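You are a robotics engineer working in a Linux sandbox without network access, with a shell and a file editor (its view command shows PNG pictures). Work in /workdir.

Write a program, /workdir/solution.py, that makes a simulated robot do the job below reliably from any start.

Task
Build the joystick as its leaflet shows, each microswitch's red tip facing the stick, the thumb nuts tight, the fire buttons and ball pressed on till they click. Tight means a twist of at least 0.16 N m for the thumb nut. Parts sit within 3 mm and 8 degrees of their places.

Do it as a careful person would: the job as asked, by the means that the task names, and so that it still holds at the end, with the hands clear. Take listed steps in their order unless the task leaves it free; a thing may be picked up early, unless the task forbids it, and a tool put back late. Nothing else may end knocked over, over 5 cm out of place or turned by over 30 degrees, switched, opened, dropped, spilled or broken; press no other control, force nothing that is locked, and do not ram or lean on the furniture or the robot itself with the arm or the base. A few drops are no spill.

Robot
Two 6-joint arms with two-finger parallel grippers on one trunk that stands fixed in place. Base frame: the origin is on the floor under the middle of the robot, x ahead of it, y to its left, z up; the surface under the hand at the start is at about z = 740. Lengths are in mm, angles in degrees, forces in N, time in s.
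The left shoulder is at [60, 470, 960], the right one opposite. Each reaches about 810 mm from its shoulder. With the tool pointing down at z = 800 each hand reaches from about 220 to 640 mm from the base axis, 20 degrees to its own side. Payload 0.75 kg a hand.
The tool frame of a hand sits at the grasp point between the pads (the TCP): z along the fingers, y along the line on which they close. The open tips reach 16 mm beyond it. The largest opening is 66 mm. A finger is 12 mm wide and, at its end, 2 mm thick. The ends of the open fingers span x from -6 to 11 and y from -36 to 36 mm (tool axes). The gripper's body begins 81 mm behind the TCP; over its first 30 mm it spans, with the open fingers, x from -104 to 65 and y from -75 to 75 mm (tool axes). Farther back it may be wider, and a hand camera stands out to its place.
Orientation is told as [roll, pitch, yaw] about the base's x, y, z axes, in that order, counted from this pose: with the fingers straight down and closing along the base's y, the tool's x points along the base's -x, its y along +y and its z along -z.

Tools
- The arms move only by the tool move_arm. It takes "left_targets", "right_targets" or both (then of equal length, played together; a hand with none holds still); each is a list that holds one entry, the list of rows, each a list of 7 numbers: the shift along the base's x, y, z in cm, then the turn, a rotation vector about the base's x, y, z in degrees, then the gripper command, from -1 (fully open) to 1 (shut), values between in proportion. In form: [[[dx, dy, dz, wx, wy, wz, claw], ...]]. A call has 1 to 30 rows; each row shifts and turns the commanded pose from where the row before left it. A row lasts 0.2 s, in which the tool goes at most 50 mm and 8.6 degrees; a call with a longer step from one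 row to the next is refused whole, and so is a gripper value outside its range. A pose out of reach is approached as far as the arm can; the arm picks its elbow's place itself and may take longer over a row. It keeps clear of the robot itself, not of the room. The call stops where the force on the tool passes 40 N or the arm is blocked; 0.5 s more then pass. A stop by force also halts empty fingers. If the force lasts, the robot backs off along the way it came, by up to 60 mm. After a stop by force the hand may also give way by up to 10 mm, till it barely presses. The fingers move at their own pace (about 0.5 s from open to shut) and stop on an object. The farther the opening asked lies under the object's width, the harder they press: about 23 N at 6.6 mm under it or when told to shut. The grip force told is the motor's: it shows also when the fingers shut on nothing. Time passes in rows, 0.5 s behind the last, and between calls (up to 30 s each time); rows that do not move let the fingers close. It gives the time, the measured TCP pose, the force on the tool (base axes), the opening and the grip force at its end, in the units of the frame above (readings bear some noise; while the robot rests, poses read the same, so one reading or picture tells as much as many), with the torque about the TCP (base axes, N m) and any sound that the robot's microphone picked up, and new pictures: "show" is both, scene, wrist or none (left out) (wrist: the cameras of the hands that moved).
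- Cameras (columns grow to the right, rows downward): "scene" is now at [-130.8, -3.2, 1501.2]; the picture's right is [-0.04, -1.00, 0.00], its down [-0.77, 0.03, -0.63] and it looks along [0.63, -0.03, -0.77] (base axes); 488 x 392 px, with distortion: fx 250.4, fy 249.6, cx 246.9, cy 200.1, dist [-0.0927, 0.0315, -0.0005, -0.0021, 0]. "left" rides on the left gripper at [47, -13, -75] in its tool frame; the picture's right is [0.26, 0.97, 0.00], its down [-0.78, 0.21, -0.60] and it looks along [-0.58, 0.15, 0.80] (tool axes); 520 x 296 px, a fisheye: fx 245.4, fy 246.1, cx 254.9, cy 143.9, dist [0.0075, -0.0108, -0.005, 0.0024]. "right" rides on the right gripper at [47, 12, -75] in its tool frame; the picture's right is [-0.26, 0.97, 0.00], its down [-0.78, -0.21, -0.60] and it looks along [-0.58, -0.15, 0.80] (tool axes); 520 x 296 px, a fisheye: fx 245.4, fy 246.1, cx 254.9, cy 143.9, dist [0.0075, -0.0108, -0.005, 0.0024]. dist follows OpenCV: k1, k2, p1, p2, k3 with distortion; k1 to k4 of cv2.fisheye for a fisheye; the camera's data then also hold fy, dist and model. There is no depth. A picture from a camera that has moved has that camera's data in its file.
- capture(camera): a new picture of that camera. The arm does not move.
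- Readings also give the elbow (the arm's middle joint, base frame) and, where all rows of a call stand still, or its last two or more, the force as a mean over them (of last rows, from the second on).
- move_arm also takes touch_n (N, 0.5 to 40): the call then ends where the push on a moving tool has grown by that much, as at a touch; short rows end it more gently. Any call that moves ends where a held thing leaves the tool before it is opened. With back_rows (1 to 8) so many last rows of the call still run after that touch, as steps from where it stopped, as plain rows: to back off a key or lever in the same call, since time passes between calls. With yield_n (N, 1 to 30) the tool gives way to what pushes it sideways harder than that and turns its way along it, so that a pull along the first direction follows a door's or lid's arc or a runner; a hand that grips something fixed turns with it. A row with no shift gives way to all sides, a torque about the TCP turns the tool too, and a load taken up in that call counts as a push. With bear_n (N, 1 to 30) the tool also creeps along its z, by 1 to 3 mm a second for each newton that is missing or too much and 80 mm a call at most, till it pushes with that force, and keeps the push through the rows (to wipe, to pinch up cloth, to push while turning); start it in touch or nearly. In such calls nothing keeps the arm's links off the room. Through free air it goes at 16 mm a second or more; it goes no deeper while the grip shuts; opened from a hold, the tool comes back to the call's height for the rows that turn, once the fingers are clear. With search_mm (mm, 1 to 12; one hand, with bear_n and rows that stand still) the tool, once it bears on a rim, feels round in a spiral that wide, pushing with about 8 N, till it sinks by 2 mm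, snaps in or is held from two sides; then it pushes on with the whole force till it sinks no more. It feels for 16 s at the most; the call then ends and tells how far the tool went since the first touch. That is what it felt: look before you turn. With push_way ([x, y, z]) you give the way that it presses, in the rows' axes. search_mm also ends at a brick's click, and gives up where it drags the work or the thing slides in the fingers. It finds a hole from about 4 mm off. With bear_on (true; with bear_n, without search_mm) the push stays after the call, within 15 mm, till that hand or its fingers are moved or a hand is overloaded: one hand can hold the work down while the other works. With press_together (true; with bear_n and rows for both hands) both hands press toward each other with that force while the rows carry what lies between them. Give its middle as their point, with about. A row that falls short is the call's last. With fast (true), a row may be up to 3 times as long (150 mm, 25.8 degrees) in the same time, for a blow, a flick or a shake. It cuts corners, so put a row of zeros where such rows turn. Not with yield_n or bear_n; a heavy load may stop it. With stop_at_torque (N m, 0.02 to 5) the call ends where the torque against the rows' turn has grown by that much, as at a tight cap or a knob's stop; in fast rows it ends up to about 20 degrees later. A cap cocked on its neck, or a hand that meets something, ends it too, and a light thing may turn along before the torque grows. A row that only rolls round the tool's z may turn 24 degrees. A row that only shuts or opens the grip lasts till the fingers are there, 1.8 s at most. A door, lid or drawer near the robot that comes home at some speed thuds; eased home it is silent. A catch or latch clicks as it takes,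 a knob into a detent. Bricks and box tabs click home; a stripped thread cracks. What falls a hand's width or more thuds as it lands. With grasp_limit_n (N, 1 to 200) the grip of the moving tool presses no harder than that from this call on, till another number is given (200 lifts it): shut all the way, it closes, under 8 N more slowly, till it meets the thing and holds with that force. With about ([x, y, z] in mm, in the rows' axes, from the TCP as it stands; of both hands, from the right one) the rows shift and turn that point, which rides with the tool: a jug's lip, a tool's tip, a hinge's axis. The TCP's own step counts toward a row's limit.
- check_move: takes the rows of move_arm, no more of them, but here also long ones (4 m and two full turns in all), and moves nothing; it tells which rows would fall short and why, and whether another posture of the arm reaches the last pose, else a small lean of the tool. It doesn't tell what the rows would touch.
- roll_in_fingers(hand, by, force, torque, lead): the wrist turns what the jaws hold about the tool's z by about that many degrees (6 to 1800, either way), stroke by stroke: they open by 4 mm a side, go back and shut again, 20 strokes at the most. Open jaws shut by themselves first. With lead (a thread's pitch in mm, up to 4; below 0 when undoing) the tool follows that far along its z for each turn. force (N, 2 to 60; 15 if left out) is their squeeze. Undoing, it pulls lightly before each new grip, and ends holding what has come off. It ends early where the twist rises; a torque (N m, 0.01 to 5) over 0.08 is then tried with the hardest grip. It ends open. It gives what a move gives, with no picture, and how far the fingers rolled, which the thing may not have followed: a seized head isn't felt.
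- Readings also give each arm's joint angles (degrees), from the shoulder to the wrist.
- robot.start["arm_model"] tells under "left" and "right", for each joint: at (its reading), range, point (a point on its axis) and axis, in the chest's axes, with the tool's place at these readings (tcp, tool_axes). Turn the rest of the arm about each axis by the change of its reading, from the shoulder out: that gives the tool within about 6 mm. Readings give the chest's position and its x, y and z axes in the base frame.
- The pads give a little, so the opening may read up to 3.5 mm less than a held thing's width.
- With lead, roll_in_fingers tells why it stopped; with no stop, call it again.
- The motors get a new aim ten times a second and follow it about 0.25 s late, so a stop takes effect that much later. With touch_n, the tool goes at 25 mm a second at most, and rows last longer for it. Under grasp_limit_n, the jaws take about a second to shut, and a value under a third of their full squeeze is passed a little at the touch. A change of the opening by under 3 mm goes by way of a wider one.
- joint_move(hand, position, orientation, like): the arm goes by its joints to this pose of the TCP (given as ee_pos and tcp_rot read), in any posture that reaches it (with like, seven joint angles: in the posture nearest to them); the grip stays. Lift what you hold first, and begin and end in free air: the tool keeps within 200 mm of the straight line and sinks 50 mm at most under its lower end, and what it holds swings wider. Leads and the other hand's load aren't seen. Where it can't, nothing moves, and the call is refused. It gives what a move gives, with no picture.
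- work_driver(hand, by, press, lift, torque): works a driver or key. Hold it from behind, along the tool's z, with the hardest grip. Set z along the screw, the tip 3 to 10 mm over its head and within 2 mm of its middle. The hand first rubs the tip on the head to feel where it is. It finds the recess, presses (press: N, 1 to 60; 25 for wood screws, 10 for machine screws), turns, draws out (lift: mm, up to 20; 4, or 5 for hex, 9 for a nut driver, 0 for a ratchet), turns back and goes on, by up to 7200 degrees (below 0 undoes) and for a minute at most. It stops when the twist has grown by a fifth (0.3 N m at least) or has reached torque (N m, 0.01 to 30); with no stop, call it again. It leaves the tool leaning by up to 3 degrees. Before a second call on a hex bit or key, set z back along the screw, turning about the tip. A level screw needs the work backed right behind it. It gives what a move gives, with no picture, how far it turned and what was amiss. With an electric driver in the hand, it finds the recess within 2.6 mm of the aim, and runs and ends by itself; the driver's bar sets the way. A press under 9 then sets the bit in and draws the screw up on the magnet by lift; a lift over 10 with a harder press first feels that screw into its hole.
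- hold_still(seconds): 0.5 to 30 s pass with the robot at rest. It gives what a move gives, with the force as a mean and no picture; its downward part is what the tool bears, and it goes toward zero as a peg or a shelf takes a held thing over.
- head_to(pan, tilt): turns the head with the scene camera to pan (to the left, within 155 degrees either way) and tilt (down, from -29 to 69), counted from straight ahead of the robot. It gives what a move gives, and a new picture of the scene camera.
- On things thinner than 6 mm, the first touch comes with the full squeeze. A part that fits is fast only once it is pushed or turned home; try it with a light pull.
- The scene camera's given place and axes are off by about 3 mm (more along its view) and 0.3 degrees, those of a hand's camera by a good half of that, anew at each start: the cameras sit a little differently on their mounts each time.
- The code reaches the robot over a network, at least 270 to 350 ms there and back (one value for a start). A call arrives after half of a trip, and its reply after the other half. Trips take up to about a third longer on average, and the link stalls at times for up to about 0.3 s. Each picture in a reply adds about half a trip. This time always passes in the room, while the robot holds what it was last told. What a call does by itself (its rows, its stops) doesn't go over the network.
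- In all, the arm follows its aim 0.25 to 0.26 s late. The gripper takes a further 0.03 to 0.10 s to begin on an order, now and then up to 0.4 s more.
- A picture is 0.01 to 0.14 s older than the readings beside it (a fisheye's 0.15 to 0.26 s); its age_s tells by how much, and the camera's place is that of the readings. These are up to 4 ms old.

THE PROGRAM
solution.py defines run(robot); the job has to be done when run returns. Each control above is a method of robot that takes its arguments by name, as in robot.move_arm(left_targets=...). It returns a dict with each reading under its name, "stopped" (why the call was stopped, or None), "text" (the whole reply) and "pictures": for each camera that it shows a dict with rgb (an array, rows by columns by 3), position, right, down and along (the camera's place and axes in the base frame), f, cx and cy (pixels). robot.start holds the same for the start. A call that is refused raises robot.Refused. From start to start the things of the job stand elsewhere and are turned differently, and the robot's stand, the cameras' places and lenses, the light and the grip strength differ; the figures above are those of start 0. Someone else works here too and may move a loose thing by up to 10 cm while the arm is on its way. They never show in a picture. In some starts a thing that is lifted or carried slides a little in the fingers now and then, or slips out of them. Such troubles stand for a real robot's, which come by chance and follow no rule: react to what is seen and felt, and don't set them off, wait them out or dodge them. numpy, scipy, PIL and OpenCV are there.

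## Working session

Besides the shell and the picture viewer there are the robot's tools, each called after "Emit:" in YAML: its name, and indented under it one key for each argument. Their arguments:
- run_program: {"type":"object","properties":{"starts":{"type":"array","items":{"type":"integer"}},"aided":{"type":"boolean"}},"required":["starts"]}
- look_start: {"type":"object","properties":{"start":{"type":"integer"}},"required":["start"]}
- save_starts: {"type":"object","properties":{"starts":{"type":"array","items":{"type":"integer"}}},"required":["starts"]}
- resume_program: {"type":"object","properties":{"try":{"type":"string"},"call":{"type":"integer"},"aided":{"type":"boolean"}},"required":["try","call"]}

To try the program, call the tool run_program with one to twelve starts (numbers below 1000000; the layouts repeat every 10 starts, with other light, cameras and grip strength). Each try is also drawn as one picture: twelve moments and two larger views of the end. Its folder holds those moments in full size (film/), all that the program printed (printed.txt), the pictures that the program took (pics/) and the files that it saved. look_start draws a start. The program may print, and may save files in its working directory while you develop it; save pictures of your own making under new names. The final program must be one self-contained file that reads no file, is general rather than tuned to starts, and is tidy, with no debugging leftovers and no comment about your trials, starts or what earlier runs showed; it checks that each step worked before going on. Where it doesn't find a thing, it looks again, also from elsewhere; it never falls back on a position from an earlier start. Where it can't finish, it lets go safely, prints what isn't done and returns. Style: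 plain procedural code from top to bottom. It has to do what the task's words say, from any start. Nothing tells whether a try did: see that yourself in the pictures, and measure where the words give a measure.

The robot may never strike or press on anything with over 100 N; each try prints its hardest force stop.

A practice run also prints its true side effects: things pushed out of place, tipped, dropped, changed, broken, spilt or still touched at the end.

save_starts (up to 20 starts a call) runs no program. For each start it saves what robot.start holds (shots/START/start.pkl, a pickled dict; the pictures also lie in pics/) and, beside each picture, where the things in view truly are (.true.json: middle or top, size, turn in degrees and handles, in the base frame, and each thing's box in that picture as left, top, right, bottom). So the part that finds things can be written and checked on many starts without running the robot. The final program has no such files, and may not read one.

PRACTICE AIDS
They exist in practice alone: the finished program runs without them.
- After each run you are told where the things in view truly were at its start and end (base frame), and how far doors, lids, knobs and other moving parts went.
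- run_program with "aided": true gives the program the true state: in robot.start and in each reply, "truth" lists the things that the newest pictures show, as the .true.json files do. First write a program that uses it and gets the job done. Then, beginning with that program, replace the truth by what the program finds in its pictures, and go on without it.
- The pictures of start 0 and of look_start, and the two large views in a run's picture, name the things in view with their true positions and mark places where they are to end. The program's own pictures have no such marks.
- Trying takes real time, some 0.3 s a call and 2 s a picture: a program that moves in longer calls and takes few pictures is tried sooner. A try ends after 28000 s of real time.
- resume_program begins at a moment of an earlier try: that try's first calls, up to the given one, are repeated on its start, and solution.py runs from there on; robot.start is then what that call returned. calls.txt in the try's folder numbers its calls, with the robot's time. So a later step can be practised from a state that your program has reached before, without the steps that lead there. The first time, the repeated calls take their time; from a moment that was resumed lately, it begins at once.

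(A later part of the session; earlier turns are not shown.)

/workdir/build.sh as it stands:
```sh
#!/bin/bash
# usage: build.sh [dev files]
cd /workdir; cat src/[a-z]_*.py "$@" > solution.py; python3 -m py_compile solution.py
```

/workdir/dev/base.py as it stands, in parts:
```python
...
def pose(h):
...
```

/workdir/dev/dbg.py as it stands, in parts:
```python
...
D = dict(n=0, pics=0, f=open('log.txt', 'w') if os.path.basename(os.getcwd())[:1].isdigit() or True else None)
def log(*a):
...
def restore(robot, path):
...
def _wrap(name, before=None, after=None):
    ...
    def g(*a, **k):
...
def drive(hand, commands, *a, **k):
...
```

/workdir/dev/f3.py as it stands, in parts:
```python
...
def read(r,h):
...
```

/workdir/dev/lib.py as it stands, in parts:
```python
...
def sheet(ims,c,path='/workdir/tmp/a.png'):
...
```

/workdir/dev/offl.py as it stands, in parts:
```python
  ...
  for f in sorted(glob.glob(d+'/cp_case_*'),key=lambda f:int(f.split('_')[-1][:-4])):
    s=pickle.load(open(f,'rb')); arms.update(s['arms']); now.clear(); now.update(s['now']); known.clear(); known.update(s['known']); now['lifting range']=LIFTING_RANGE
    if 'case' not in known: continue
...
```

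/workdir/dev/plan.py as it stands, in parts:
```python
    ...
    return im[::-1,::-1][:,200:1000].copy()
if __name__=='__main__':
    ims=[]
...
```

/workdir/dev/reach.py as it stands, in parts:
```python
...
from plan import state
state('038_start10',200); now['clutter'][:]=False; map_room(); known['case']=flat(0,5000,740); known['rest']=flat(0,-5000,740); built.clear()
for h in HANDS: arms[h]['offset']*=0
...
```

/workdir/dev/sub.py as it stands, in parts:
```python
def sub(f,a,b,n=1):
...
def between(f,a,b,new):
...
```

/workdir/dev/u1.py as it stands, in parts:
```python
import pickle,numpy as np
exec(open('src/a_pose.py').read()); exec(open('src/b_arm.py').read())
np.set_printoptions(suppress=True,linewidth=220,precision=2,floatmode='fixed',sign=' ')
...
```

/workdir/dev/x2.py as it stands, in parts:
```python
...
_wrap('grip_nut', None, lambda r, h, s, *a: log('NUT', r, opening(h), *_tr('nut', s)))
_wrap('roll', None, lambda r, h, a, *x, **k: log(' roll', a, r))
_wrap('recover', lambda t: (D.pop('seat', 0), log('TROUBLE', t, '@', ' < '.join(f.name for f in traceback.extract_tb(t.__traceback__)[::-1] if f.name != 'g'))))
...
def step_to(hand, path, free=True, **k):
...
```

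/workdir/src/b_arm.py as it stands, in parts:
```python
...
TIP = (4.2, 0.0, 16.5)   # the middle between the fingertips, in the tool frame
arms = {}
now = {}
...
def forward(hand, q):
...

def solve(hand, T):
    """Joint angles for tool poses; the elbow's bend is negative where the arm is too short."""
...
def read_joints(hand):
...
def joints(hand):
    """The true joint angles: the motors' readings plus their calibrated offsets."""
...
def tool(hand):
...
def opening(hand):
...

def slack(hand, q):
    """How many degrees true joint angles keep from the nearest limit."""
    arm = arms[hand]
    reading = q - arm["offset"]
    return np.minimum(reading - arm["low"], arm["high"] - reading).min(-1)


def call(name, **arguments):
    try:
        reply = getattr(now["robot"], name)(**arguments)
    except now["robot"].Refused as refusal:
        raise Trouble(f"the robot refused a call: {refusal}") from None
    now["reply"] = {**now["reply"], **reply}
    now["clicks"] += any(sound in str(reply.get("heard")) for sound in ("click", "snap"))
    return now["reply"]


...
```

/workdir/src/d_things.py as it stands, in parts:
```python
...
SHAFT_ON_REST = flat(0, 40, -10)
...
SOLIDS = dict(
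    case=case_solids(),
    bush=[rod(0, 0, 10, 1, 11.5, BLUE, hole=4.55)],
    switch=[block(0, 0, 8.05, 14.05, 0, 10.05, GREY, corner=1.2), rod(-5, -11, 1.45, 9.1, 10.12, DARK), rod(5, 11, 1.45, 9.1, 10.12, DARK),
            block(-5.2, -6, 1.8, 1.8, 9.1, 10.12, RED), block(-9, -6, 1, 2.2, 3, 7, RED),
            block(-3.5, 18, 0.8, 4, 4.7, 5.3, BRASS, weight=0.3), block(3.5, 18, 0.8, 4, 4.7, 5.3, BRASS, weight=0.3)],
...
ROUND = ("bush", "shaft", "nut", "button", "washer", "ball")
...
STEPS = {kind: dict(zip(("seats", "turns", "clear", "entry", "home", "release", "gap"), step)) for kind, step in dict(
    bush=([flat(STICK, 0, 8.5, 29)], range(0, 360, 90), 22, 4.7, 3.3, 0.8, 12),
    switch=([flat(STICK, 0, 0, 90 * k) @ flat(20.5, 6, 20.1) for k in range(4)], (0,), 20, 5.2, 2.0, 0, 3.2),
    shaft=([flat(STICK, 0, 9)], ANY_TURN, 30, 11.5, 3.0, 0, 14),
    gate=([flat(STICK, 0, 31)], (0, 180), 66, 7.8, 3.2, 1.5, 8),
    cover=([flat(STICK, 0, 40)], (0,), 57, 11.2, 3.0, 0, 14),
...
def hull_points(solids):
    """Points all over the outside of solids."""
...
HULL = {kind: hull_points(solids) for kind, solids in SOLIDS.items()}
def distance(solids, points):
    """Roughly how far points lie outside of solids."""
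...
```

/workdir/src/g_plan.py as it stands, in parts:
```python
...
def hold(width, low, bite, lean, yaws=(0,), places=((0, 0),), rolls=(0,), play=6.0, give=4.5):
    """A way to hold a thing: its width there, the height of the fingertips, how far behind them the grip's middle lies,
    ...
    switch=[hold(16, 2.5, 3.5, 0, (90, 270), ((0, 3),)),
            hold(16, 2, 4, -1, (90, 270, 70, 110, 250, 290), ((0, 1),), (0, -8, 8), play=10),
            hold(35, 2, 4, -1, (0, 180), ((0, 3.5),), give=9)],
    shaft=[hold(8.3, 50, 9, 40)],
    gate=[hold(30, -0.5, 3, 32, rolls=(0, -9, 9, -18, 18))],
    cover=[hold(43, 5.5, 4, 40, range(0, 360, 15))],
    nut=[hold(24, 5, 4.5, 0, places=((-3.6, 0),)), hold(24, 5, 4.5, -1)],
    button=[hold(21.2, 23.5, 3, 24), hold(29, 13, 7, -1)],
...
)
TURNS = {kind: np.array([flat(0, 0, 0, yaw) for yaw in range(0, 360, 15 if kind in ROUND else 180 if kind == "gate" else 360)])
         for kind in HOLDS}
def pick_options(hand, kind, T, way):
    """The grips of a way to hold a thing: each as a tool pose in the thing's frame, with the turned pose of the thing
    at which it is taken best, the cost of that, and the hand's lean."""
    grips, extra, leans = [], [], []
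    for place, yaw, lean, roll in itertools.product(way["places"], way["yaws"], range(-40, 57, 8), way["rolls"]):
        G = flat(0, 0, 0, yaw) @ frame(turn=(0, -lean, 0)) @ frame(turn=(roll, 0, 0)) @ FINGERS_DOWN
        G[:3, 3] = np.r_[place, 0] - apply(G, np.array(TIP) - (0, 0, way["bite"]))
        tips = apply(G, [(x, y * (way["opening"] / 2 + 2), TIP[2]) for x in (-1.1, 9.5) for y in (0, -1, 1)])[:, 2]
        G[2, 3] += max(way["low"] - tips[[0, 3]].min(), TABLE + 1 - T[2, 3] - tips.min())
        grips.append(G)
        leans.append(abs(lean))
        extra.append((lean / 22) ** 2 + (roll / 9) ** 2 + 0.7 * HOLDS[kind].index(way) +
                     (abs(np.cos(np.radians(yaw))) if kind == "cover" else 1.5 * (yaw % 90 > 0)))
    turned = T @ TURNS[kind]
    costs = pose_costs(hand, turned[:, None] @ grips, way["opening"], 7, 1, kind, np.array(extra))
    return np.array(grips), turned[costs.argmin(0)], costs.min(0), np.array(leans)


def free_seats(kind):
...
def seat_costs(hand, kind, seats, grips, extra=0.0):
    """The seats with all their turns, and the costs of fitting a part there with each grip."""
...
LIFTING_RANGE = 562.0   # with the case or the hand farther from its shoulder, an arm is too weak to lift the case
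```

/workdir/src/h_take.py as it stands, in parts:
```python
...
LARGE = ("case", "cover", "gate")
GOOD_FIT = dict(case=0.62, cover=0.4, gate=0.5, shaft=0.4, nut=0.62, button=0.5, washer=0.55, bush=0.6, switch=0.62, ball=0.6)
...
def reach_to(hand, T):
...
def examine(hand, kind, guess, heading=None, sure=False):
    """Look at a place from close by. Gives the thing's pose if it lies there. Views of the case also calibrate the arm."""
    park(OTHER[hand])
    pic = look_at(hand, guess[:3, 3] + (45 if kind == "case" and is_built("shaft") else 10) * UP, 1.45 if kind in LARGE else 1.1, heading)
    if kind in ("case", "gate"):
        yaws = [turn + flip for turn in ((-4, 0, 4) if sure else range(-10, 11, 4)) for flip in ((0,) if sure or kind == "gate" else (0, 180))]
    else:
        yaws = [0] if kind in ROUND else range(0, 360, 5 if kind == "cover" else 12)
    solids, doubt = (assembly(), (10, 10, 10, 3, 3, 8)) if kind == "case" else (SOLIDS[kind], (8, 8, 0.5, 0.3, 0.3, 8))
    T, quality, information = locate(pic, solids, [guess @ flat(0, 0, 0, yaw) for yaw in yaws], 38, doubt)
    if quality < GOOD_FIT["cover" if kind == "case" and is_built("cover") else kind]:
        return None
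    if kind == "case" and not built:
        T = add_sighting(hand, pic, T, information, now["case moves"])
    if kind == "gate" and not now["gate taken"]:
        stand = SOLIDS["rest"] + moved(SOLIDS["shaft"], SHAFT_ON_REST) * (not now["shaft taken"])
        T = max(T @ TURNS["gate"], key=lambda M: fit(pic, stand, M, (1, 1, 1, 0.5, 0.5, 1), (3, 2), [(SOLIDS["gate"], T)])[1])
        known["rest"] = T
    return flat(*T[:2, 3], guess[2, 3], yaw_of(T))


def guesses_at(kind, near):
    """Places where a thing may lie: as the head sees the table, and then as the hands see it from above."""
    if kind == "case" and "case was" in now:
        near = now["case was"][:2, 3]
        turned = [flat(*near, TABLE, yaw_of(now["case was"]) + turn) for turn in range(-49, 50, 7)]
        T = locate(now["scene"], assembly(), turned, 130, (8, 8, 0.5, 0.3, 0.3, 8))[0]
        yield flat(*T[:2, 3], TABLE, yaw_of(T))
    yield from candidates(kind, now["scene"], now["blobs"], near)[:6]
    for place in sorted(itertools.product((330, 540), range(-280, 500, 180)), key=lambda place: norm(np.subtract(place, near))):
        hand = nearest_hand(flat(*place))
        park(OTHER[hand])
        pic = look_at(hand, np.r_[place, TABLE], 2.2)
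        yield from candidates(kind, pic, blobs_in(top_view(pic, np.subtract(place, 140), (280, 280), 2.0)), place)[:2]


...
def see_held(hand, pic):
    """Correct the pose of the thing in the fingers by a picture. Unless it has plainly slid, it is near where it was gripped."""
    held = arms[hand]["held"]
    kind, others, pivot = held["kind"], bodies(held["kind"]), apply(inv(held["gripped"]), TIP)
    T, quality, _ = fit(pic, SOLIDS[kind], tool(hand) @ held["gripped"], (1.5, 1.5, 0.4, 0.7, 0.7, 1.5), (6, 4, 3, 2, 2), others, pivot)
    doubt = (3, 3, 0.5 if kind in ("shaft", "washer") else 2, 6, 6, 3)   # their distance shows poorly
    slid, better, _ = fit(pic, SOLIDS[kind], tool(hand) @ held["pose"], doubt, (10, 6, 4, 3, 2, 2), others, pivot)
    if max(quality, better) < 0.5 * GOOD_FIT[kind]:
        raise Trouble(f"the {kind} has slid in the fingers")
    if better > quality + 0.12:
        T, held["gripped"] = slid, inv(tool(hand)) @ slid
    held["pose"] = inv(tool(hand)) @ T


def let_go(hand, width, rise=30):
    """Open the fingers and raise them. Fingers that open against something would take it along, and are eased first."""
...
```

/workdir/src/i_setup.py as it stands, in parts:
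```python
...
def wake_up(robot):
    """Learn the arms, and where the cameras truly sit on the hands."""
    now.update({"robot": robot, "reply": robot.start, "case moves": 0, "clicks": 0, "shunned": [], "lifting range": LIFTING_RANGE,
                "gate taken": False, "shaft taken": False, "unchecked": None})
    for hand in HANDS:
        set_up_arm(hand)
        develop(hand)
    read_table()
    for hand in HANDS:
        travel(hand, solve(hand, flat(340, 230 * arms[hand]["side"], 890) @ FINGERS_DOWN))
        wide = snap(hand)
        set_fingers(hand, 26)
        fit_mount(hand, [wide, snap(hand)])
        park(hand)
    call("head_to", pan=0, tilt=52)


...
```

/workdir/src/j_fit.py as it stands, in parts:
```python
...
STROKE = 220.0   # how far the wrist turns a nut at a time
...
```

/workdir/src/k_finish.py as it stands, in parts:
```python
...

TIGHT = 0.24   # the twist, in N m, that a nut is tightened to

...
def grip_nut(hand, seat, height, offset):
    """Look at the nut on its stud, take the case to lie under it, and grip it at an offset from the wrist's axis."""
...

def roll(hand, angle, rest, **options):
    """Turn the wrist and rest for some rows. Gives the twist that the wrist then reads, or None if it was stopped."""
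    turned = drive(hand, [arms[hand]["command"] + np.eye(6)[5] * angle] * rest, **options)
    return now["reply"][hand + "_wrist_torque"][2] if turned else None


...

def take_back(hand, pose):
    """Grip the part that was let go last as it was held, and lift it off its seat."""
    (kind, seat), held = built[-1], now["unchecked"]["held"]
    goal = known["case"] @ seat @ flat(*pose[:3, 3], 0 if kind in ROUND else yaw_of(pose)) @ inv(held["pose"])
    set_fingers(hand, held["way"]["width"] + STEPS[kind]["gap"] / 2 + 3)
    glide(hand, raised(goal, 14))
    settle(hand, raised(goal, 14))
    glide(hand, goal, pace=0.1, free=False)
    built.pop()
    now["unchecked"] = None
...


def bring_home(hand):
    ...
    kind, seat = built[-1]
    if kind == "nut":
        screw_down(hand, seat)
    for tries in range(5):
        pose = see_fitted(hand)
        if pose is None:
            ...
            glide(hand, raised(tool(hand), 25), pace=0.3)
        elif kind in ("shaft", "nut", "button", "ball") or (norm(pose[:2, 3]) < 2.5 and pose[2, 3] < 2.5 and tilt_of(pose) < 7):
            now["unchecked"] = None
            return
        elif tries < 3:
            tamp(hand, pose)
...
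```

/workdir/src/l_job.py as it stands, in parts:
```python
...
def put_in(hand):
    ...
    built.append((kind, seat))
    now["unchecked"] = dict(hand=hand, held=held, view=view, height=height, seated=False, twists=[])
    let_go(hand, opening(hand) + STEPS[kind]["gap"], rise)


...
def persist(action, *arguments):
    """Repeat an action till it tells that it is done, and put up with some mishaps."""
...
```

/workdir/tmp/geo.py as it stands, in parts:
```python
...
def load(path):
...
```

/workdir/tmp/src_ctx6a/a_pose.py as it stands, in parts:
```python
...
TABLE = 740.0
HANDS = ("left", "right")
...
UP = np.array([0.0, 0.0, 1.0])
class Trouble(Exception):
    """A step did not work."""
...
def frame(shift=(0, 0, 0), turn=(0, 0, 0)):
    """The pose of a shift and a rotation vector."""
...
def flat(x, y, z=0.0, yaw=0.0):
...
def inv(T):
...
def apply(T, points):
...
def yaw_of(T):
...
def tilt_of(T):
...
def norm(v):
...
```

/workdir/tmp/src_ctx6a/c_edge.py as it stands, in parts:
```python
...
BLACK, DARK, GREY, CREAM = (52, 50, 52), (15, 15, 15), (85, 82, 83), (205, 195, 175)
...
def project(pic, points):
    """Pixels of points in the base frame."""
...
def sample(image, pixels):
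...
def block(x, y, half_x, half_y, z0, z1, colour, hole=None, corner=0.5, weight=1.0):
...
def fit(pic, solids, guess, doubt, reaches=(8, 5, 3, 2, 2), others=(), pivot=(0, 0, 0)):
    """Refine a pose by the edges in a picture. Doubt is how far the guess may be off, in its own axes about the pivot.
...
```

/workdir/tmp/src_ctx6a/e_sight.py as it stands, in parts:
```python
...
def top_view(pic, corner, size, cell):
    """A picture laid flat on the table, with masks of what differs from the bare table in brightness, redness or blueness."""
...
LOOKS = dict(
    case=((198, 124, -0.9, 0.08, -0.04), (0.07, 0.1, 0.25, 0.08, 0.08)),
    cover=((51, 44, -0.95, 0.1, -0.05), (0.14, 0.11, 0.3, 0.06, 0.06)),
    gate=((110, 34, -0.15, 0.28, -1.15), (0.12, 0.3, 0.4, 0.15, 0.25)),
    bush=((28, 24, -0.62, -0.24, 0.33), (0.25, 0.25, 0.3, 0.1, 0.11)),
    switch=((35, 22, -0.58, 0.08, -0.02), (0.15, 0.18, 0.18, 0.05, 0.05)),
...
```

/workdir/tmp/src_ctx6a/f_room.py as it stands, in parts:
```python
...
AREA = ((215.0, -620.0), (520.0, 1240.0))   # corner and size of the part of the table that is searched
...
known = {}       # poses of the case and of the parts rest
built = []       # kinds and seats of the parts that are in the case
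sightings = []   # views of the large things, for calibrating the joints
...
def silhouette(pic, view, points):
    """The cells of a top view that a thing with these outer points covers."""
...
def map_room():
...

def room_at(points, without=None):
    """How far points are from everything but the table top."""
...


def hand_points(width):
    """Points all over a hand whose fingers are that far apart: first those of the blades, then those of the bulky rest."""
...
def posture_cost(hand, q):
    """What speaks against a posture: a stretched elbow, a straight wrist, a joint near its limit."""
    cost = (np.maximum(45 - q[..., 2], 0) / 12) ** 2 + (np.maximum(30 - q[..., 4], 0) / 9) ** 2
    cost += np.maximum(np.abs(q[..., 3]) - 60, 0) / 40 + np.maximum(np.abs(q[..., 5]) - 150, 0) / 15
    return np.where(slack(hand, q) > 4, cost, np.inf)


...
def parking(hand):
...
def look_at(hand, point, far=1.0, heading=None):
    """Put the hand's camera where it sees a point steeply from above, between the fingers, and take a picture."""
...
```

```bash
cd /workdir && grep -E "STROKE|NUT|Error|CHECKP|Trouble" runs/040_start17/log.txt | tail -26 | cut -c1-300
```

```text
[428 1051] NUT -0.90 22.70 true [-0.5  0.2  9. ] yaw -128 tilt 0 case [284.0, -40.0] -94.00
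[437 1076] NUT -1.97 22.60 true [ 0.5 -0.8  8. ] yaw 10 tilt 0 case [284.0, -41.0] -94.00
[441 1089] CHECKPOINT seated_441
[448 1104] NUT -2.04 22.40 true [0.1 0.3 7. ] yaw 161 tilt 0 case [283.0, -42.0] -95.00
[449 1105] STROKE 0.12 3 1 stopped turned 4.50 reading -0.15 open 22.80 stopped in row 4 (right hand): the torque grew by the amount asked; the commanded pose is now the measured one
[456 1116] NUT -2.50 22.60 true [ 0.2 -0.7  7. ] yaw 162 tilt 0 case [283.0, -42.0] -95.00
[457 1117] STROKE 0.15 3 1 stopped turned 5.16 reading -0.10 open 22.40 stopped in row 3 (right hand): the torque grew by the amount asked; the commanded pose is now the measured one
[466 1131] NUT -2.64 22.30 true [ 0.2 -0.7  7. ] yaw 161 tilt 0 case [283.0, -42.0] -95.00
[467 1134] STROKE 0.18 3 1 stopped turned 9.89 reading 0.06 open 22.80 stopped in row 5 (right hand): the torque grew by the amount asked; the commanded pose is now the measured one
[476 1147] NUT -2.72 22.80 true [ 0.2 -0.7  7. ] yaw 159 tilt 0 case [283.0, -42.0] -95.00
[477 1150] STROKE 0.21 3 1 stopped turned 13.29 reading -0.01 open 22.30 stopped in row 6 (right hand): the torque grew by the amount asked; the commanded pose is now the measured one
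[486 1163] NUT -2.80 22.60 true [0.1 0.3 7. ] yaw 158 tilt 0 case [283.0, -41.0] -95.00
[487 1166] STROKE 0.24 3 1 stopped turned 14.86 reading -0.04 open 22.60 stopped in row 7 (right hand): the torque grew by the amount asked; the commanded pose is now the measured one
[497 1181] NUT -3.08 23.00 true [0.1 0.3 7. ] yaw 156 tilt 0 case [284.0, -41.0] -95.00
[498 1184] STROKE 0.24 8 1 ran turned 47.15 reading -0.05 open 21.00 None
[508 1201] NUT -2.60 22.50 true [-0.1  0.1  7. ] yaw 154 tilt 0 case [286.0, -51.0] -93.00
[509 1204] STROKE 0.28 8 1 ran turned 46.84 reading 0.27 open 22.50 None
[519 1219] NUT -2.42 23.10 true [-0.5  0.2  7. ] yaw 154 tilt 0 case [286.0, -52.0] -94.00
[520 1222] STROKE 0.10 3 -1 stopped turned -17.42 reading 0.16 open 22.50 stopped in row 8 (right hand): the torque grew by the amount asked; the commanded pose is now the measured one
[530 1237] NUT -2.78 23.00 true [-0.5  0.2  7. ] yaw 154 tilt 0 case [286.0, -52.0] -94.00
[531 1240] STROKE 0.13 3 -1 stopped turned -21.25 reading 0.13 open 22.40 stopped in row 9 (right hand): the torque grew by the amount asked; the commanded pose is now the measured one
[541 1255] NUT -2.84 23.00 true [-0.5  0.2  7. ] yaw 157 tilt 0 case [286.0, -52.0] -94.00
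[542 1260] STROKE 0.16 3 -1 stopped turned -25.13 reading 0.15 open 22.70 stopped in row 10 (right hand): the torque grew by the amount asked; the commanded pose is now the measured one
[552 1275] NUT -2.95 22.70 true [0.5 0.2 7. ] yaw 160 tilt 0 case [287.0, -51.0] -94.00
[553 1280] STROKE 0.19 3 -1 ran turned -46.50 reading -0.09 open 22.60 None
[562 1295] NUT -2.19 23.30 true [-0.5  0.2  8. ] yaw -150 tilt 0 case [287.0, -51.0] -94.00
```

```bash
cd /workdir && wc -l runs/040_start17/calls.txt; sed -n '440,442p' runs/040_start17/calls.txt
cat > dev/n1.py <<'E'
def run(robot):
    try:
        restore(robot, '/workdir/runs/040_start17/cp_seated_441.pkl')
        state = now['unchecked']; hand = state['hand']; seat = built[-1][1]
        def stroke(name, total, step, limit=None):
            q0 = read_joints(hand)[5]; c = arms[hand]['command']
            ok = drive(hand, [c + np.eye(6)[5] * a * np.sign(total) for a in np.arange(step, abs(total) + .1, step)], **({'stop_at_torque': limit} if limit else {}))
            if name: log('STROKE', name, limit, 'stopped' if not ok else 'ran', 'turned', read_joints(hand)[5] - q0, 'reading', now['reply'][hand + '_wrist_torque'][2], 'open', opening(hand))
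        def readings(n):
            r = []
            for _ in range(n): drive(hand, [arms[hand]['command']]); r.append(now['reply'][hand + '_wrist_torque'][2])
            log('READ first half %.3f second %.3f sd %.3f' % (np.mean(r[:n//2]), np.mean(r[n//2:]), np.std(r)), 'open', opening(hand), 'lag', arms[hand]['command'][5] - read_joints(hand)[5])
        def regrip(off=TIP[0]):
            step_to(hand, joints(hand), free=False); let_go(hand, 42, 18); state['height'] = grip_nut(hand, seat, state['height'], off)
        for limit in (.02, .04, .06, .08):
            stroke('', -24, 8); stroke('air', 24, 3, limit)
        stroke('', 12, 3); readings(20)
        state['height'] = grip_nut(hand, seat, state['height'], 0.8)
        stroke('', -48, 8); regrip(0.8); stroke('', -48, 8); regrip(0.8); stroke('', -24, 8)
        for limit in (.02, .04, .06, .08):
            stroke('', -24, 8); stroke('thread', 24, 3, limit)
        stroke('', 12, 3); readings(20)
        regrip(0.8); stroke('down', 220, 8, 0.1); regrip()
        for k in range(5):
            stroke('piece', 5, 2.5); readings(20)
        regrip()
        stroke('hold', 18, 3, .18); stroke('', 6, 3); readings(60); regrip()
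    except Exception as e: log(traceback.format_exc())
E
./build.sh dev/dbg.py dev/x2.py dev/n1.py
```

```text
562 runs/040_start17/calls.txt
440 1087.3 s move_arm
441 1089.0 s move_arm
442 1095.3 s move_arm
```

Emit:
resume_program:
  try: "040_start17"
  call: 441
  aided: true

```text
start 17: the program ran to its end; ended at 1466 s after 292 calls; force stops 0; side effects: js nut1 is still touched; picture: runs/041_start17/film.png
truly, at the start (base frame, mm): joystick case middle [577.0, 145.0, 765.0], turned 173.0 degrees; centring bush middle [339.0, 157.0, 746.0], turned -175.0 degrees; microswitch middle [487.0, 415.0, 745.0], turned -98.0 degrees; microswitch middle [474.0, 262.0, 745.0], turned 101.0 degrees; microswitch middle [415.0, 303.0, 745.0], turned 86.0 degrees; microswitch middle [340.0, 358.0, 745.0], turned -131.0 degrees; stick shaft middle [657.0, 336.0, 788.0], turned -93.0 degrees; gate plate middle [617.0, 337.0, 761.0], turned -93.0 degrees; joystick cover middle [622.0, -100.0, 747.0], turned -88.0 degrees; dust washer middle [466.0, -83.0, 745.0], turned 61.0 degrees; thumb nut middle [567.0, 26.0, 747.0], turned -58.0 degrees; fire button middle [354.0, -220.0, 754.0], turned 50.0 degrees; thumb nut middle [495.0, -237.0, 747.0], turned 53.0 degrees; fire button middle [512.0, 41.0, 754.0], turned 50.0 degrees; ball top middle [415.0, -146.0, 756.0], turned -162.0 degrees; parts rest middle [635.0, 337.0, 749.0], turned -93.0 degrees
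truly, at the end (base frame, mm): joystick case middle [284.0, -42.0, 765.0], turned -95.0 degrees; stick shaft middle [286.0, -25.0, 788.0], turned 86.0 degrees; joystick cover middle [285.0, -41.0, 787.0], turned -95.0 degrees; dust washer middle [466.0, -83.0, 745.0], turned 61.0 degrees; thumb nut middle [567.0, 26.0, 747.0], turned -58.0 degrees; fire button middle [354.0, -220.0, 754.0], turned 50.0 degrees; thumb nut middle [278.0, -120.0, 791.0], turned -36.0 degrees; fire button middle [512.0, 41.0, 754.0], turned 50.0 degrees; four keycap middle [481.0, -480.0, 746.0], turned -85.0 degrees; parts rest middle [635.0, 337.0, 749.0], turned -93.0 degrees
```

```bash
cd /workdir && grep -E "STROKE|NUT|Error|READ|Trouble" runs/041_start17/log.txt | cut -c1-200
```

```text
[443 1094] STROKE air 0.02 ran turned 23.07 reading 0.10 open 41.50
[445 1099] STROKE air 0.04 ran turned 23.69 reading 0.02 open 41.50
[447 1104] STROKE air 0.06 ran turned 23.37 reading 0.03 open 41.50
[449 1108] STROKE air 0.08 ran turned 23.53 reading 0.01 open 41.50
[470 1131] READ first half 0.012 second 0.018 sd 0.017 open 41.50 lag -0.44
[477 1146] NUT -2.89 22.90 true [0.1 0.3 7. ] yaw 161 tilt 0 case [283.0, -42.0] -95.00
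[488 1164] NUT -2.55 22.80 true [-0.9  0.2  8. ] yaw -148 tilt 0 case [283.0, -41.0] -95.00
[499 1182] NUT -2.33 22.60 true [0.1 0.3 8. ] yaw -101 tilt 0 case [283.0, -42.0] -95.00
[502 1188] STROKE thread 0.02 ran turned 23.37 reading -0.01 open 22.50
[504 1192] STROKE thread 0.04 ran turned 22.62 reading -0.03 open 22.50
[506 1197] STROKE thread 0.06 ran turned 22.67 reading 0.12 open 22.60
[508 1202] STROKE thread 0.08 ran turned 22.95 reading 0.00 open 22.60
[529 1225] READ first half 0.097 second 0.072 sd 0.021 open 22.60 lag -0.41
[537 1236] NUT -1.94 23.00 true [-0.9  0.2  8. ] yaw -92 tilt 0 case [283.0, -42.0] -95.00
[538 1244] STROKE down 0.10 stopped turned 136.55 reading -0.01 open 22.80
[547 1260] NUT -2.08 23.20 true [0.1 0.3 7. ] yaw 153 tilt 0 case [283.0, -42.0] -95.00
[548 1262] STROKE piece None ran turned 4.20 reading 0.18 open 23.00
[568 1282] READ first half 0.084 second 0.055 sd 0.029 open 23.00 lag -0.09
[569 1284] STROKE piece None ran turned 4.38 reading 0.11 open 22.60
[589 1304] READ first half 0.062 second 0.021 sd 0.035 open 22.60 lag 0.25
[590 1306] STROKE piece None ran turned 4.12 reading 0.25 open 22.30
[610 1326] READ first half 0.175 second 0.134 sd 0.032 open 22.30 lag 0.40
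[611 1328] STROKE piece None ran turned 4.18 reading 0.32 open 22.80
[631 1349] READ first half 0.106 second 0.074 sd 0.056 open 22.50 lag 0.09
[632 1350] STROKE piece None ran turned 4.00 reading 0.34 open 22.80
[652 1371] READ first half 0.159 second 0.137 sd 0.028 open 22.80 lag 0.49
[661 1385] NUT -1.79 23.20 true [0.1 0.3 7. ] yaw 150 tilt 0 case [284.0, -42.0] -95.00
[662 1388] STROKE hold 0.18 ran turned 16.45 reading 0.21 open 22.50
[723 1451] READ first half 0.139 second 0.115 sd 0.036 open 22.60 lag 0.48
[733 1466] NUT -1.89 23.00 true [-0.8 -0.8  7. ] yaw 149 tilt 0 case [284.0, -42.0] -95.00
```

```bash
cd /workdir && python3 - <<'E'
import re
s=open('dev/n1.py').read()
i=s.index('        for limit in (.02'); j=s.index('    except')
s=s[:i]+'''        state['height'] = grip_nut(hand, seat, state['height'], 2.5)
        for limit in (.03, .08, .13, .17, .21, .25):
            stroke('', -56, 8); regrip(2.5)
            stroke('thread', 84, 1.5 * 2, limit); regrip(2.5)
'''+s[j:]
open('dev/n1.py','w').write(s)
E
./build.sh dev/dbg.py dev/x2.py dev/n1.py
```

```text
(no output)
```

Emit:
resume_program:
  try: "040_start17"
  call: 441
  aided: true

```text
start 17: the program ran to its end; ended at 1347 s after 133 calls; force stops 0; side effects: js nut1 is still touched; picture: runs/042_start17/film.png
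truly, at the start (base frame, mm): joystick case middle [577.0, 145.0, 765.0], turned 173.0 degrees; centring bush middle [339.0, 157.0, 746.0], turned -175.0 degrees; microswitch middle [487.0, 415.0, 745.0], turned -98.0 degrees; microswitch middle [474.0, 262.0, 745.0], turned 101.0 degrees; microswitch middle [415.0, 303.0, 745.0], turned 86.0 degrees; microswitch middle [340.0, 358.0, 745.0], turned -131.0 degrees; stick shaft middle [657.0, 336.0, 788.0], turned -93.0 degrees; gate plate middle [617.0, 337.0, 761.0], turned -93.0 degrees; joystick cover middle [622.0, -100.0, 747.0], turned -88.0 degrees; dust washer middle [466.0, -83.0, 745.0], turned 61.0 degrees; thumb nut middle [567.0, 26.0, 747.0], turned -58.0 degrees; fire button middle [354.0, -220.0, 754.0], turned 50.0 degrees; thumb nut middle [495.0, -237.0, 747.0], turned 53.0 degrees; fire button middle [512.0, 41.0, 754.0], turned 50.0 degrees; ball top middle [415.0, -146.0, 756.0], turned -162.0 degrees; parts rest middle [635.0, 337.0, 749.0], turned -93.0 degrees
truly, at the end (base frame, mm): joystick case middle [282.0, -46.0, 765.0], turned -99.0 degrees; stick shaft middle [284.0, -30.0, 788.0], turned 81.0 degrees; joystick cover middle [282.0, -47.0, 787.0], turned -99.0 degrees; dust washer middle [466.0, -83.0, 745.0], turned 61.0 degrees; thumb nut middle [567.0, 26.0, 747.0], turned -58.0 degrees; fire button middle [354.0, -220.0, 754.0], turned 50.0 degrees; thumb nut middle [269.0, -124.0, 791.0], turned -36.0 degrees; fire button middle [512.0, 41.0, 754.0], turned 50.0 degrees; parts rest middle [635.0, 337.0, 749.0], turned -93.0 degrees
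```

```bash
cd /workdir && grep -E "STROKE|NUT|Error|READ|Trouble" runs/042_start17/log.txt | cut -c1-200
```

```text
[448 1104] NUT -2.15 22.80 true [0.1 0.3 7. ] yaw 161 tilt 0 case [283.0, -42.0] -95.00
[457 1119] NUT -2.30 22.80 true [0.1 0.3 8. ] yaw -141 tilt 0 case [283.0, -42.0] -95.00
[458 1126] STROKE thread 0.03 stopped turned 72.47 reading -0.02 open 22.50
[468 1143] NUT -2.10 22.90 true [-0.2 -0.6  7. ] yaw 158 tilt 0 case [282.0, -45.0] -96.00
[478 1159] NUT -2.33 22.30 true [0.7 0.5 8. ] yaw -168 tilt 0 case [282.0, -44.0] -96.00
[479 1164] STROKE thread 0.08 stopped turned 29.15 reading -0.05 open 22.40
[488 1178] NUT -2.53 22.60 true [-0.6 -0.5  7. ] yaw 167 tilt 0 case [282.0, -45.0] -97.00
[499 1196] NUT -2.36 22.50 true [-0.7  0.5  8. ] yaw -137 tilt 0 case [282.0, -44.0] -97.00
[500 1205] STROKE thread 0.13 stopped turned 62.50 reading -0.12 open 22.50
[510 1221] NUT -2.51 22.40 true [-0.7  0.5  7. ] yaw 165 tilt 0 case [282.0, -45.0] -97.00
[520 1238] NUT -2.60 22.40 true [-0.6 -0.5  8. ] yaw -137 tilt 0 case [282.0, -45.0] -97.00
[521 1246] STROKE thread 0.17 stopped turned 69.32 reading -0.08 open 22.40
[531 1262] NUT -2.57 22.90 true [-1.  -0.4  7. ] yaw 160 tilt 0 case [282.0, -46.0] -98.00
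[542 1279] NUT -2.24 22.60 true [0.3 0.6 8. ] yaw -167 tilt 0 case [282.0, -45.0] -97.00
[543 1290] STROKE thread 0.21 stopped turned 76.41 reading 0.03 open 22.30
[553 1306] NUT -2.53 22.80 true [ 0.  -0.2  7. ] yaw 154 tilt 0 case [282.0, -46.0] -98.00
[563 1321] NUT -2.04 22.80 true [ 0.  -0.2  8. ] yaw -170 tilt 0 case [282.0, -46.0] -98.00
[564 1332] STROKE thread 0.25 ran turned 83.01 reading 0.18 open 22.90
[574 1347] NUT -2.44 23.00 true [0.6 0.1 7. ] yaw 153 tilt 0 case [282.0, -46.0] -99.00
```

```bash
cd /workdir && cp -r src tmp/src_ctx7a
cd dev && python3 - <<'E'
from sub import *
# nut
between('src/k_finish.py','def roll(hand','def take_back','''def roll(hand, angle, step, **options):
    """Turn the wrist by an angle, so much in each row. Tells whether it came to the end."""
    return drive(hand, [arms[hand]["command"] + np.eye(6)[5] * turn for turn in np.arange(step, angle + 0.1, step)], **options)


def screw_down(hand, seat):
    """Turn the nut down in long strokes, and then in short ones till two of them have been stopped by a twist of TIGHT."""
    state = now["unchecked"]
    for _ in range(25):
        if sum(state["stops"]) >= 2:
            return
        state["height"] = grip_nut(hand, seat, state["height"], TIP[0] if state["seated"] else 0.8)
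        if state["seated"]:
            state["seated"] = not roll(hand, 36, 3, stop_at_torque=TIGHT if len(state["stops"]) < 3 else 0.165)
            state["stops"].append(state["seated"])
            state["view"] = state["view"] @ flat(0, 0, 0, 9)   # the next grip meets the nut's corners otherwise
            if state["seated"]:
                roll(hand, 14, 2)
        else:
            state["seated"] = not roll(hand, min(STROKE, 165 - joints(hand)[5]), 8, stop_at_torque=0.1)
        step_to(hand, joints(hand), free=False)
        let_go(hand, 42, 18)
    raise Trouble("the nut does not get tight")


''')
sub('src/k_finish.py','TIGHT = 0.24 ','TIGHT = 0.19 ')
sub('src/l_job.py','twists=[]','stops=[]')
sub('dev/x2.py',"_wrap('roll', None, lambda r, h, a, *x, **k: log(' roll', a, r))","_wrap('roll', lambda h, *a, **k: D.update(r0=read_joints(h)[5]), lambda r, h, a, *x, **k: log(' roll', a, k, 'ran' if r else 'STOP', read_joints(h)[5] - D['r0'], opening(h), now['reply'][h + '_grip_force']))")
# reach
between('src/b_arm.py','def slack','def call','''def slack(hand, q):
    """How many degrees each of the true joint angles keeps from its limits."""
    arm = arms[hand]
    reading = q - arm["offset"]
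    return np.minimum(reading - arm["low"], arm["high"] - reading)


''')
sub('src/f_room.py','''    cost = (np.maximum(45 - q[..., 2], 0) / 12) ** 2 + (np.maximum(30 - q[..., 4], 0) / 9) ** 2
''','''    spare = slack(hand, q)
    cost = (np.maximum(45 - q[..., 2], 0) / 12) ** 2 + (np.maximum(30 - q[..., 4], 0) / 9) ** 2 + (np.maximum(4.5 - spare[..., 1], 0) / 2) ** 2
''')
sub('src/f_room.py','np.where(slack(hand, q) > 4, cost, np.inf)','np.where((spare > (4, 0.3, 4, 4, 4, 3)).all(-1), cost, np.inf)')
sub('src/g_plan.py','range(-40, 57, 8)','LEANS')
sub('src/g_plan.py','''TURNS = {kind''','''LEANS = (-44, *range(-40, 41, 8), 44, 48, 52)   # above 0, the hand's camera is on the low side and looks ahead
TURNS = {kind''')
sub('src/g_plan.py','leans.append(abs(lean))','leans.append(max(-lean, 2 * lean if kind == "shaft" else lean))   # the shaft\'s foot stays in the picture')
sub('src/g_plan.py','''            hold(16, 2, 4, -1, (90, 270, 70, 110, 250, 290), ((0, 1),), (0, -8, 8), play=10),
            hold(35, 2, 4, -1, (0, 180), ((0, 3.5),), give=9)],
    shaft=[hold(8.3, 50, 9, 40)],
    gate=[hold(30, -0.5, 3, 32, rolls=(0, -9, 9, -18, 18))],''','''            hold(16, 2, 4, -1, (90, 270, 70, 110, 250, 290), ((0, 1),), (0, -8, 8), play=10),
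            hold(35, 2, 4, -1, (0, 180, 20, 160, 200, 340), ((0, 3.5),), play=8, give=9),
            hold(16, 2, 4, -1, (50, 130, 230, 310), ((0, 1),), play=15)],
    shaft=[hold(8.3, 50, 9, 48)],
    gate=[hold(30, -0.5, 3, 32, rolls=(0, -9, 9, -18, 18)),
          hold(30, -0.5, 3, -1, (0, -20, 20), ((-46, 0), (46, 0), (-20, 0), (20, 0)), (0, -9, 9, -18, 18), play=9)],''')
# held fit
sub('src/h_take.py','''    T, quality, _ = fit(pic, SOLIDS[kind], tool(hand) @ held["gripped"], (1.5''','''    T, quality, shown = fit(pic, SOLIDS[kind], tool(hand) @ held["gripped"], (1.5''')
sub('src/h_take.py','if max(quality, better) < 0.5 * GOOD_FIT[kind]:','if shown.any() and max(quality, better) < 0.5 * GOOD_FIT[kind]:')
E
python3 reach.py
```

```text
bush 640:1 655:1 670:2 685:3 700:4 715:5 730:8 745:inf 760:inf 775:inf 790:inf
switch 640:3 655:4 670:5 685:5 700:6 715:8 730:14 745:inf 760:inf 775:inf 790:inf
nut 640:1 655:1 670:2 685:3 700:4 715:5 730:8 745:inf 760:inf 775:inf 790:inf
button 640:1 655:1 670:2 685:3 700:3 715:5 730:6 745:12 760:inf 775:inf 790:inf
washer 640:1 655:2 670:2 685:3 700:4 715:5 730:9 745:inf 760:inf 775:inf 790:inf
ball 640:1 655:2 670:2 685:3 700:4 715:5 730:10 745:inf 760:inf 775:inf 790:inf
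cover 640:2 655:2 670:3 685:4 700:5 715:6 730:10 745:inf 760:inf 775:inf 790:inf
gate 640:4 655:6 670:8 685:9 700:16 715:inf 730:inf 745:inf 760:inf 775:inf 790:inf
shaft 640:1 655:2 670:2 685:3 700:4 715:5 730:6 745:8 760:inf 775:inf 790:inf
[305.83 299.96 199.71] [ 60. 470. 960.] [-175.   -182.74   12.   -175.      8.   -175.  ] [175.    -8.74 166.73 175.   125.99 175.  ]
```

```bash
cd /workdir && grep -h "\] NUT" runs/03[78]*/log.txt | awk '{h=$4; n=split($0,a,"]"); split(a[2],b,"["); m=split(b[2],c," "); z=c[m]; if (z=="7.") print h}' | sort -n | sed -n '1p;$p;60p'; grep -h "\] NUT" runs/03[78]*/log.txt | awk '{h=$4; n=split($0,a,"]"); split(a[2],b,"["); m=split(b[2],c," "); z=c[m]; if (z=="7.") print h}' | sort -n | tail -8 | tr '\n' ' '
cd dev && python3 - <<'E'
from sub import *
sub('src/k_finish.py','''        elif kind in ("shaft", "nut", "button", "ball") or (norm(pose[:2, 3]) < 2.5 and pose[2, 3] < 2.5 and tilt_of(pose) < 7):
            now["unchecked"] = None
            return
        elif tries < 3:''','''        elif kind in ("nut", "button", "ball") or (norm(pose[:2, 3]) < aside and pose[2, 3] < above and tilt_of(pose) < 7):
            now["unchecked"] = None
            return
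        elif tries < 3 and kind != "shaft":''')
sub('src/k_finish.py','''    if kind == "nut":
        screw_down(hand, seat)
''','''    aside, above = (3.5, 9) if kind == "shaft" else (2.5, 2.5)
    if kind == "nut":
        screw_down(hand, seat)
''')
sub('src/k_finish.py','''    goal = known["case"] @ seat @ flat(*pose[:3, 3], 0 if kind in ROUND else yaw_of(pose)) @ inv(held["pose"])
''','''    spot, yaw = apply(inv(held["pose"]), TIP), 0 if kind in ROUND else yaw_of(pose)
    goal = known["case"] @ seat @ flat(*apply(pose, spot), yaw) @ frame(-spot) @ inv(held["pose"])
''')
sub('src/f_room.py','''def room_at(''','''def trim_map(pic):
    """Take off the map what a picture from above shows to be bare table: the head camera cannot see behind things."""
    view = top_view(pic, *AREA, now["view"]["cell"])
    now["clutter"] &= cv2.dilate((view["masks"]["any"] | ~view["seen"]).astype(np.uint8), np.ones((5, 5), np.uint8)) > 0
    map_room()


def room_at(''')
E
cat > sim.py <<'E'
"""sim.py first count : the planner on random layouts, with perfect arms and eyes"""
import lib; from lib import *
from plan import state
import multiprocessing as mp, time, traceback, os
KEY=[block(0,0,9,9,0,11,GREY)]
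S=dict(SOLIDS,key=KEY); H=dict(HULL,key=hull_points(KEY))
BOX=dict(case=(360,610,-100,170),cover=(590,655,-380,-95),rest=(480,635,115,345),bush=(330,645,-105,285),switch=(335,705,-50,520),washer=(335,680,-290,40),nut=(295,670,-410,110),button=(350,680,-450,195),ball=(295,475,-220,40))
def ring(k,T): return apply(T,H[k]*(1,1,0))*(1,1,0)
def gap(k,T,k2,T2):
    a,b=ring(k,T)[:,:2],cv2.convexHull(ring(k2,T2)[:,:2].astype(np.float32))
    if norm(T[:2,3]-T2[:2,3])>260: return 99
    a=cv2.convexHull(a.astype(np.float32)); 
    return min(min(-cv2.pointPolygonTest(q,tuple(map(float,p)),True) for p in r[:,0]) for q,r in ((a,b),(b,a)))
def layout(rng):
    W=[('key',flat(480+55*i,-318-80*j,TABLE,0)) for i in range(2) for j in range(rng.integers(0,2),3)] if rng.random()<.5 else []
    for k in ['rest','cover','case','bush']+['switch']*4+['washer','nut','button','nut','button','ball']:
        for _ in range(3000):
            x0,x1,y0,y1=BOX[k]; yaw=rng.uniform(-110,-55) if k=='rest' else rng.uniform(-20,20)+rng.choice([-90,90]) if k=='cover' else rng.uniform(0,360)
            T=flat(rng.uniform(x0,x1),rng.uniform(y0,y1),TABLE+18*(k=='rest'),yaw)
            if k=='cover': T=T@flat(-18,0)
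            if min(reach_to(h,T) for h in HANDS)<(730 if k not in('case','rest','cover') else 690) and all(gap(k,T,*w)>24 for w in W): break
        W.append((k,T))
        if k=='rest': W+=[('gate',T),('shaft',T@SHAFT_ON_REST)]
    return W
def one(seed,verbose=False):
    rng=np.random.default_rng(seed); state('038_start10',20); head=now['scene']; W=layout(rng); known.clear(); built.clear(); sightings[:]=[0,0]; L=[]
    now.update({'shunned':[],'lifting range':LIFTING_RANGE,'gate taken':False,'shaft taken':False,'unchecked':None}); [now.pop(k,0) for k in ('case was','rest was')]
    Q={}
    for h in HANDS: arms[h]['offset']=np.clip(rng.normal(size=6)*[1,1.3,1.3,1.3,1.3,2.5],-2.7,2.7); Q[h]=parking(h); arms[h]['held']=None
    def say(s):
        L.append(s)
        if verbose: print(s)
    def things(): return W+[(k,T@seat) for kk,T in W if kk=='case' for k,seat in built]
    def tv(pic,corner,size,cell):
        shape=np.round(np.array(size)/cell).astype(int); v=dict(corner=np.array(corner),cell=cell,seen=np.ones(shape,bool),pic=pic); m=np.zeros(shape,np.uint8)
        if pic is not head:
            X,Y=np.indices(shape)*cell+np.reshape(corner,(2,1,1)); v['seen']=sample(pic['free'],project(pic,np.stack([X,Y,0*X+746],-1)))==255
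        for k,T in things():
            if pic is head or norm(T[:2,3]-pic['pose'][:2,3])<330:
                for s in S[k]: m|=silhouette(pic,v,apply(T,hull_points([s])))
        v['masks']=dict(any=(cv2.dilate(m,np.ones((3,3) if pic is head else (1,1),np.uint8))>0)&v['seen']); return v
    def blobs(view,hidden=None):
        eye=view['pic']['pose'][:3,3]; out=[]
        for k,T in W:
            if k in LOOKS:
                z=T[2,3]+H[k][:,2].max()/2; u=LOOKS[k][0]
                out.append(dict(at=eye[:2]+(T[:2,3]-eye[:2])*(746-eye[2])/(z-eye[2]),yaw=yaw_of(T),looks=np.r_[np.log(u[:2]),u[2:]]))
        return out
    free={h:next(p['free'] for p in (pickle.load(open(f,'rb')) for f in sorted(glob.glob('/workdir/runs/038_start10/dbg/p0[01]*'))) if p['camera']==h and p['width']>60) for h in HANDS}
    cam=pickle.load(open('/workdir/runs/038_start10/dbg/p001.pkl','rb'))
    def dev(c): return head if c=='scene' else dict(cam,pose=forward(c,Q[c])@arms[c]['mount'],free=free[c])
    def nearest(k,T): return min((i for i,w in enumerate(W) if w[0]==k),key=lambda i:norm(W[i][1][:2,3]-T[:2,3]),default=None)
    def examine_(hand,kind,guess,heading=None,sure=False):
        look_at(hand,guess[:3,3]+10*UP,1.45 if kind in LARGE else 1.1,heading); i=nearest(kind,guess)
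        if i is None or norm(W[i][1][:2,3]-guess[:2,3])>38: say('miss '+kind); return None
        if kind=='gate' and not now['gate taken']: known['rest']=W[i][1]
        return W[i][1]
    def clear(hand,T,width,skip=None):
        P=apply(T,np.vstack(hand_points(width))); c=min((distance(S[k],apply(inv(M),P)).min(),k) for j,(k,M) in enumerate(W) if j!=skip)
        if c[0]<1: say('TOUCH %s %.0f'%c[::-1])
    def take_(plan,lift=22):
        i=nearest(plan['kind'],plan['at']); h=plan['hand']; T=plan['at']@plan['grip']; clear(h,T,plan['way']['opening'],i); Q[h]=solve(h,T)
        say('%s%s:%.0f'%('' if 'to' not in plan else 'move-' if lift else 'drag-',plan['kind'],plan['cost'])); W.pop(i); now[plan['kind']+' taken']=True
        arms[h]['held']=dict(kind=plan['kind'],way=plan['way'],pose=inv(plan['grip']))
    def down(hand,place):
        k=arms[hand]['held']['kind']; g=min((gap(k,place,*w),w[0]) for w in W); clear(hand,place@inv(arms[hand]['held']['pose']),arms[hand]['held']['way']['opening'])
        if g[0]<3: say('ON %s %.0f'%g[::-1])
        W.append((k,place)); arms[hand]['held']=None
    def put(hand):
        held=arms[hand]['held']; turned,costs=seat_costs(hand,held['kind'],free_seats(held['kind']),inv(held['pose'])[None])
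        built.append((held['kind'],turned[costs.argmin()])); arms[hand]['held']=None; now['unchecked']=dict(hand=hand)
    def glide_(hand,goal,**k): Q[hand]=solve(hand,goal)
    def let(hand,*a): down(hand,(lambda T:flat(*T[:2,3],TABLE,yaw_of(T)))(forward(hand,Q[hand])@arms[hand]['held']['pose']))
    for n,f in dict(top_view=tv,blobs_in=blobs,develop=dev,snap=dev,call=lambda *a,**k:0,joints=lambda h:Q[h],travel=lambda h,q,**k:Q.update({h:q}),examine=examine_,take=take_,lay_down=down,put_in=put,glide=glide_,let_go=let,
        bring_home=lambda h:now.update(unchecked=None),study_case=lambda *a:0,see_case=lambda *a:0,check_grip=lambda h:0,locate=lambda p,s,g,*a:(W[nearest('case',g[0])][1],1,0),print=lambda s:say('!'+s[17:])).items():
        REAL.setdefault(n,getattr(lib,n,print)); setattr(lib,n,f)
    try:
        persist(get_ready)
        for kind in STEPS: persist(build_in,kind)
        ok=True
    except Trouble as t: say('FAIL %s'%t); ok=False
    except Exception: say('FAIL '+traceback.format_exc()[-400:]); ok=False
    if verbose: draw(W)
    for n,f in REAL.items(): setattr(lib,n,f)
    return seed,ok,L
REAL={}
def draw(W):
    im=np.where(now['clutter'],120,40).astype(np.uint8); im=cv2.cvtColor(cv2.resize(im,None,fx=2,fy=2,interpolation=0),cv2.COLOR_GRAY2BGR)
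    for k,T in W: cv2.polylines(im,[cv2.convexHull((ring(k,T)[:,:2]-AREA[0])[:,::-1].astype(np.int32))],True,(0,255,0))
    im=im[::-1,::-1].copy()
    for k,T in W: cv2.putText(im,k,(int(620-T[1,3]),int(735-T[0,3])),0,.4,(0,255,255))
    sheet([im],1)
if __name__=='__main__':
    if len(sys.argv)==2: one(int(sys.argv[1]),True); sys.exit()
    cv2.setNumThreads(1); t=time.time()
    with mp.Pool(os.cpu_count()) as p: R=p.map(one,range(int(sys.argv[1]),int(sys.argv[1])+int(sys.argv[2])),1)
    for s,ok,L in R:
        odd=[l for l in L if l[0] in '!FTOm' and l[:4]!='move']
        if odd: print(s,'|'.join(dict.fromkeys(odd))[:420])
    print('ok',sum(r[1] for r in R),'of',len(R),'moves %.1f'%np.mean([sum(l[:5] in('move-','drag-') for l in r[2]) for r in R]),'%.0fs'%(time.time()-t))
E
nproc; time OMP_NUM_THREADS=1 python3 sim.py 1 | tr '\n' ' '
```

```text
-7.90
-1.81
-0.85
-1.91 -1.85 -1.84 -1.81 -1.51 -1.50 -1.22 -0.85 2Traceback (most recent call last):
  File "/workdir/dev/sim.py", line 94, in <module>
    if len(sys.argv)==2: one(int(sys.argv[1]),True); sys.exit()
                         ~~~^^^^^^^^^^^^^^^^^^^^^^^
  File "/workdir/dev/sim.py", line 26, in one
    rng=np.random.default_rng(seed); state('038_start10',20); head=now['scene']; W=layout(rng); known.clear(); built.clear(); sightings[:]=[0,0]; L=[]
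                                     ~~~~~^^^^^^^^^^^^^^^^^^
  File "/workdir/dev/plan.py", line 5, in state
    d=rundir(run); f=max([f for f in glob.glob(d+'/cp_*') if int(f.split('_')[-1][:-4])<=n],key=lambda f:int(f.split('_')[-1][:-4]))
                     ~~~^^^^^^^^^^^^^^^^^^^^^^^^^^^^^^^^^^^^^^^^^^^^^^^^^^^^^^^^^^^^^^^^^^^^^^^^^^^^^^^^^^^^^^^^^^^^^^^^^^^^^^^^^^^^
ValueError: max() iterable argument is empty

real	0m0.702s
user	0m0.534s
sys	0m0.122s
```

```bash
cd /workdir/dev && python3 - <<'E'
from sub import *
sub('src/h_take.py','''        known["rest"] = T
''','''        known["rest"] = T
    trim_map(pic)
''')
sub('src/k_finish.py','if sum(state["stops"]) >= 2:','if sum(state["stops"]) >= 2 and state["height"] < 1:')
sub('dev/sim.py',"state('038_start10',20)","state('038_start10',200)")
sub('dev/sim.py',"        look_at(hand,guess[:3,3]+10*UP","        pic=look_at(hand,guess[:3,3]+10*UP")
sub('dev/sim.py',"        return W[i][1]\n","        trim_map(pic); return W[i][1]\n")
E
time OMP_NUM_THREADS=1 python3 sim.py 1 | tr '\n' ' '
```

```text
move-washer:2 move-case:1 bush:2 move-switch:3 switch:0 switch:0 switch:1 move-switch:5 switch:1 shaft:0 gate:0 cover:1 nut:0 nut:0 button:0 button:4 washer:0 ball:0 
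real	0m11.252s
user	0m10.899s
sys	0m0.383s
```

```bash
cd /workdir/dev && OMP_NUM_THREADS=1 OPENBLAS_NUM_THREADS=1 python3 sim.py 0 70
```

```text
9 !there is no way to move the case.|FAIL there is no way to move the case
36 ON ball -13
47 !there is no way to move the washer.|FAIL there is no way to move the washer
52 !there is no way to move the switch.|miss switch|FAIL there is no way to move the switch
58 !there is no way to move the case.|FAIL there is no way to move the case
ok 66 of 70 moves 4.2 353s
```

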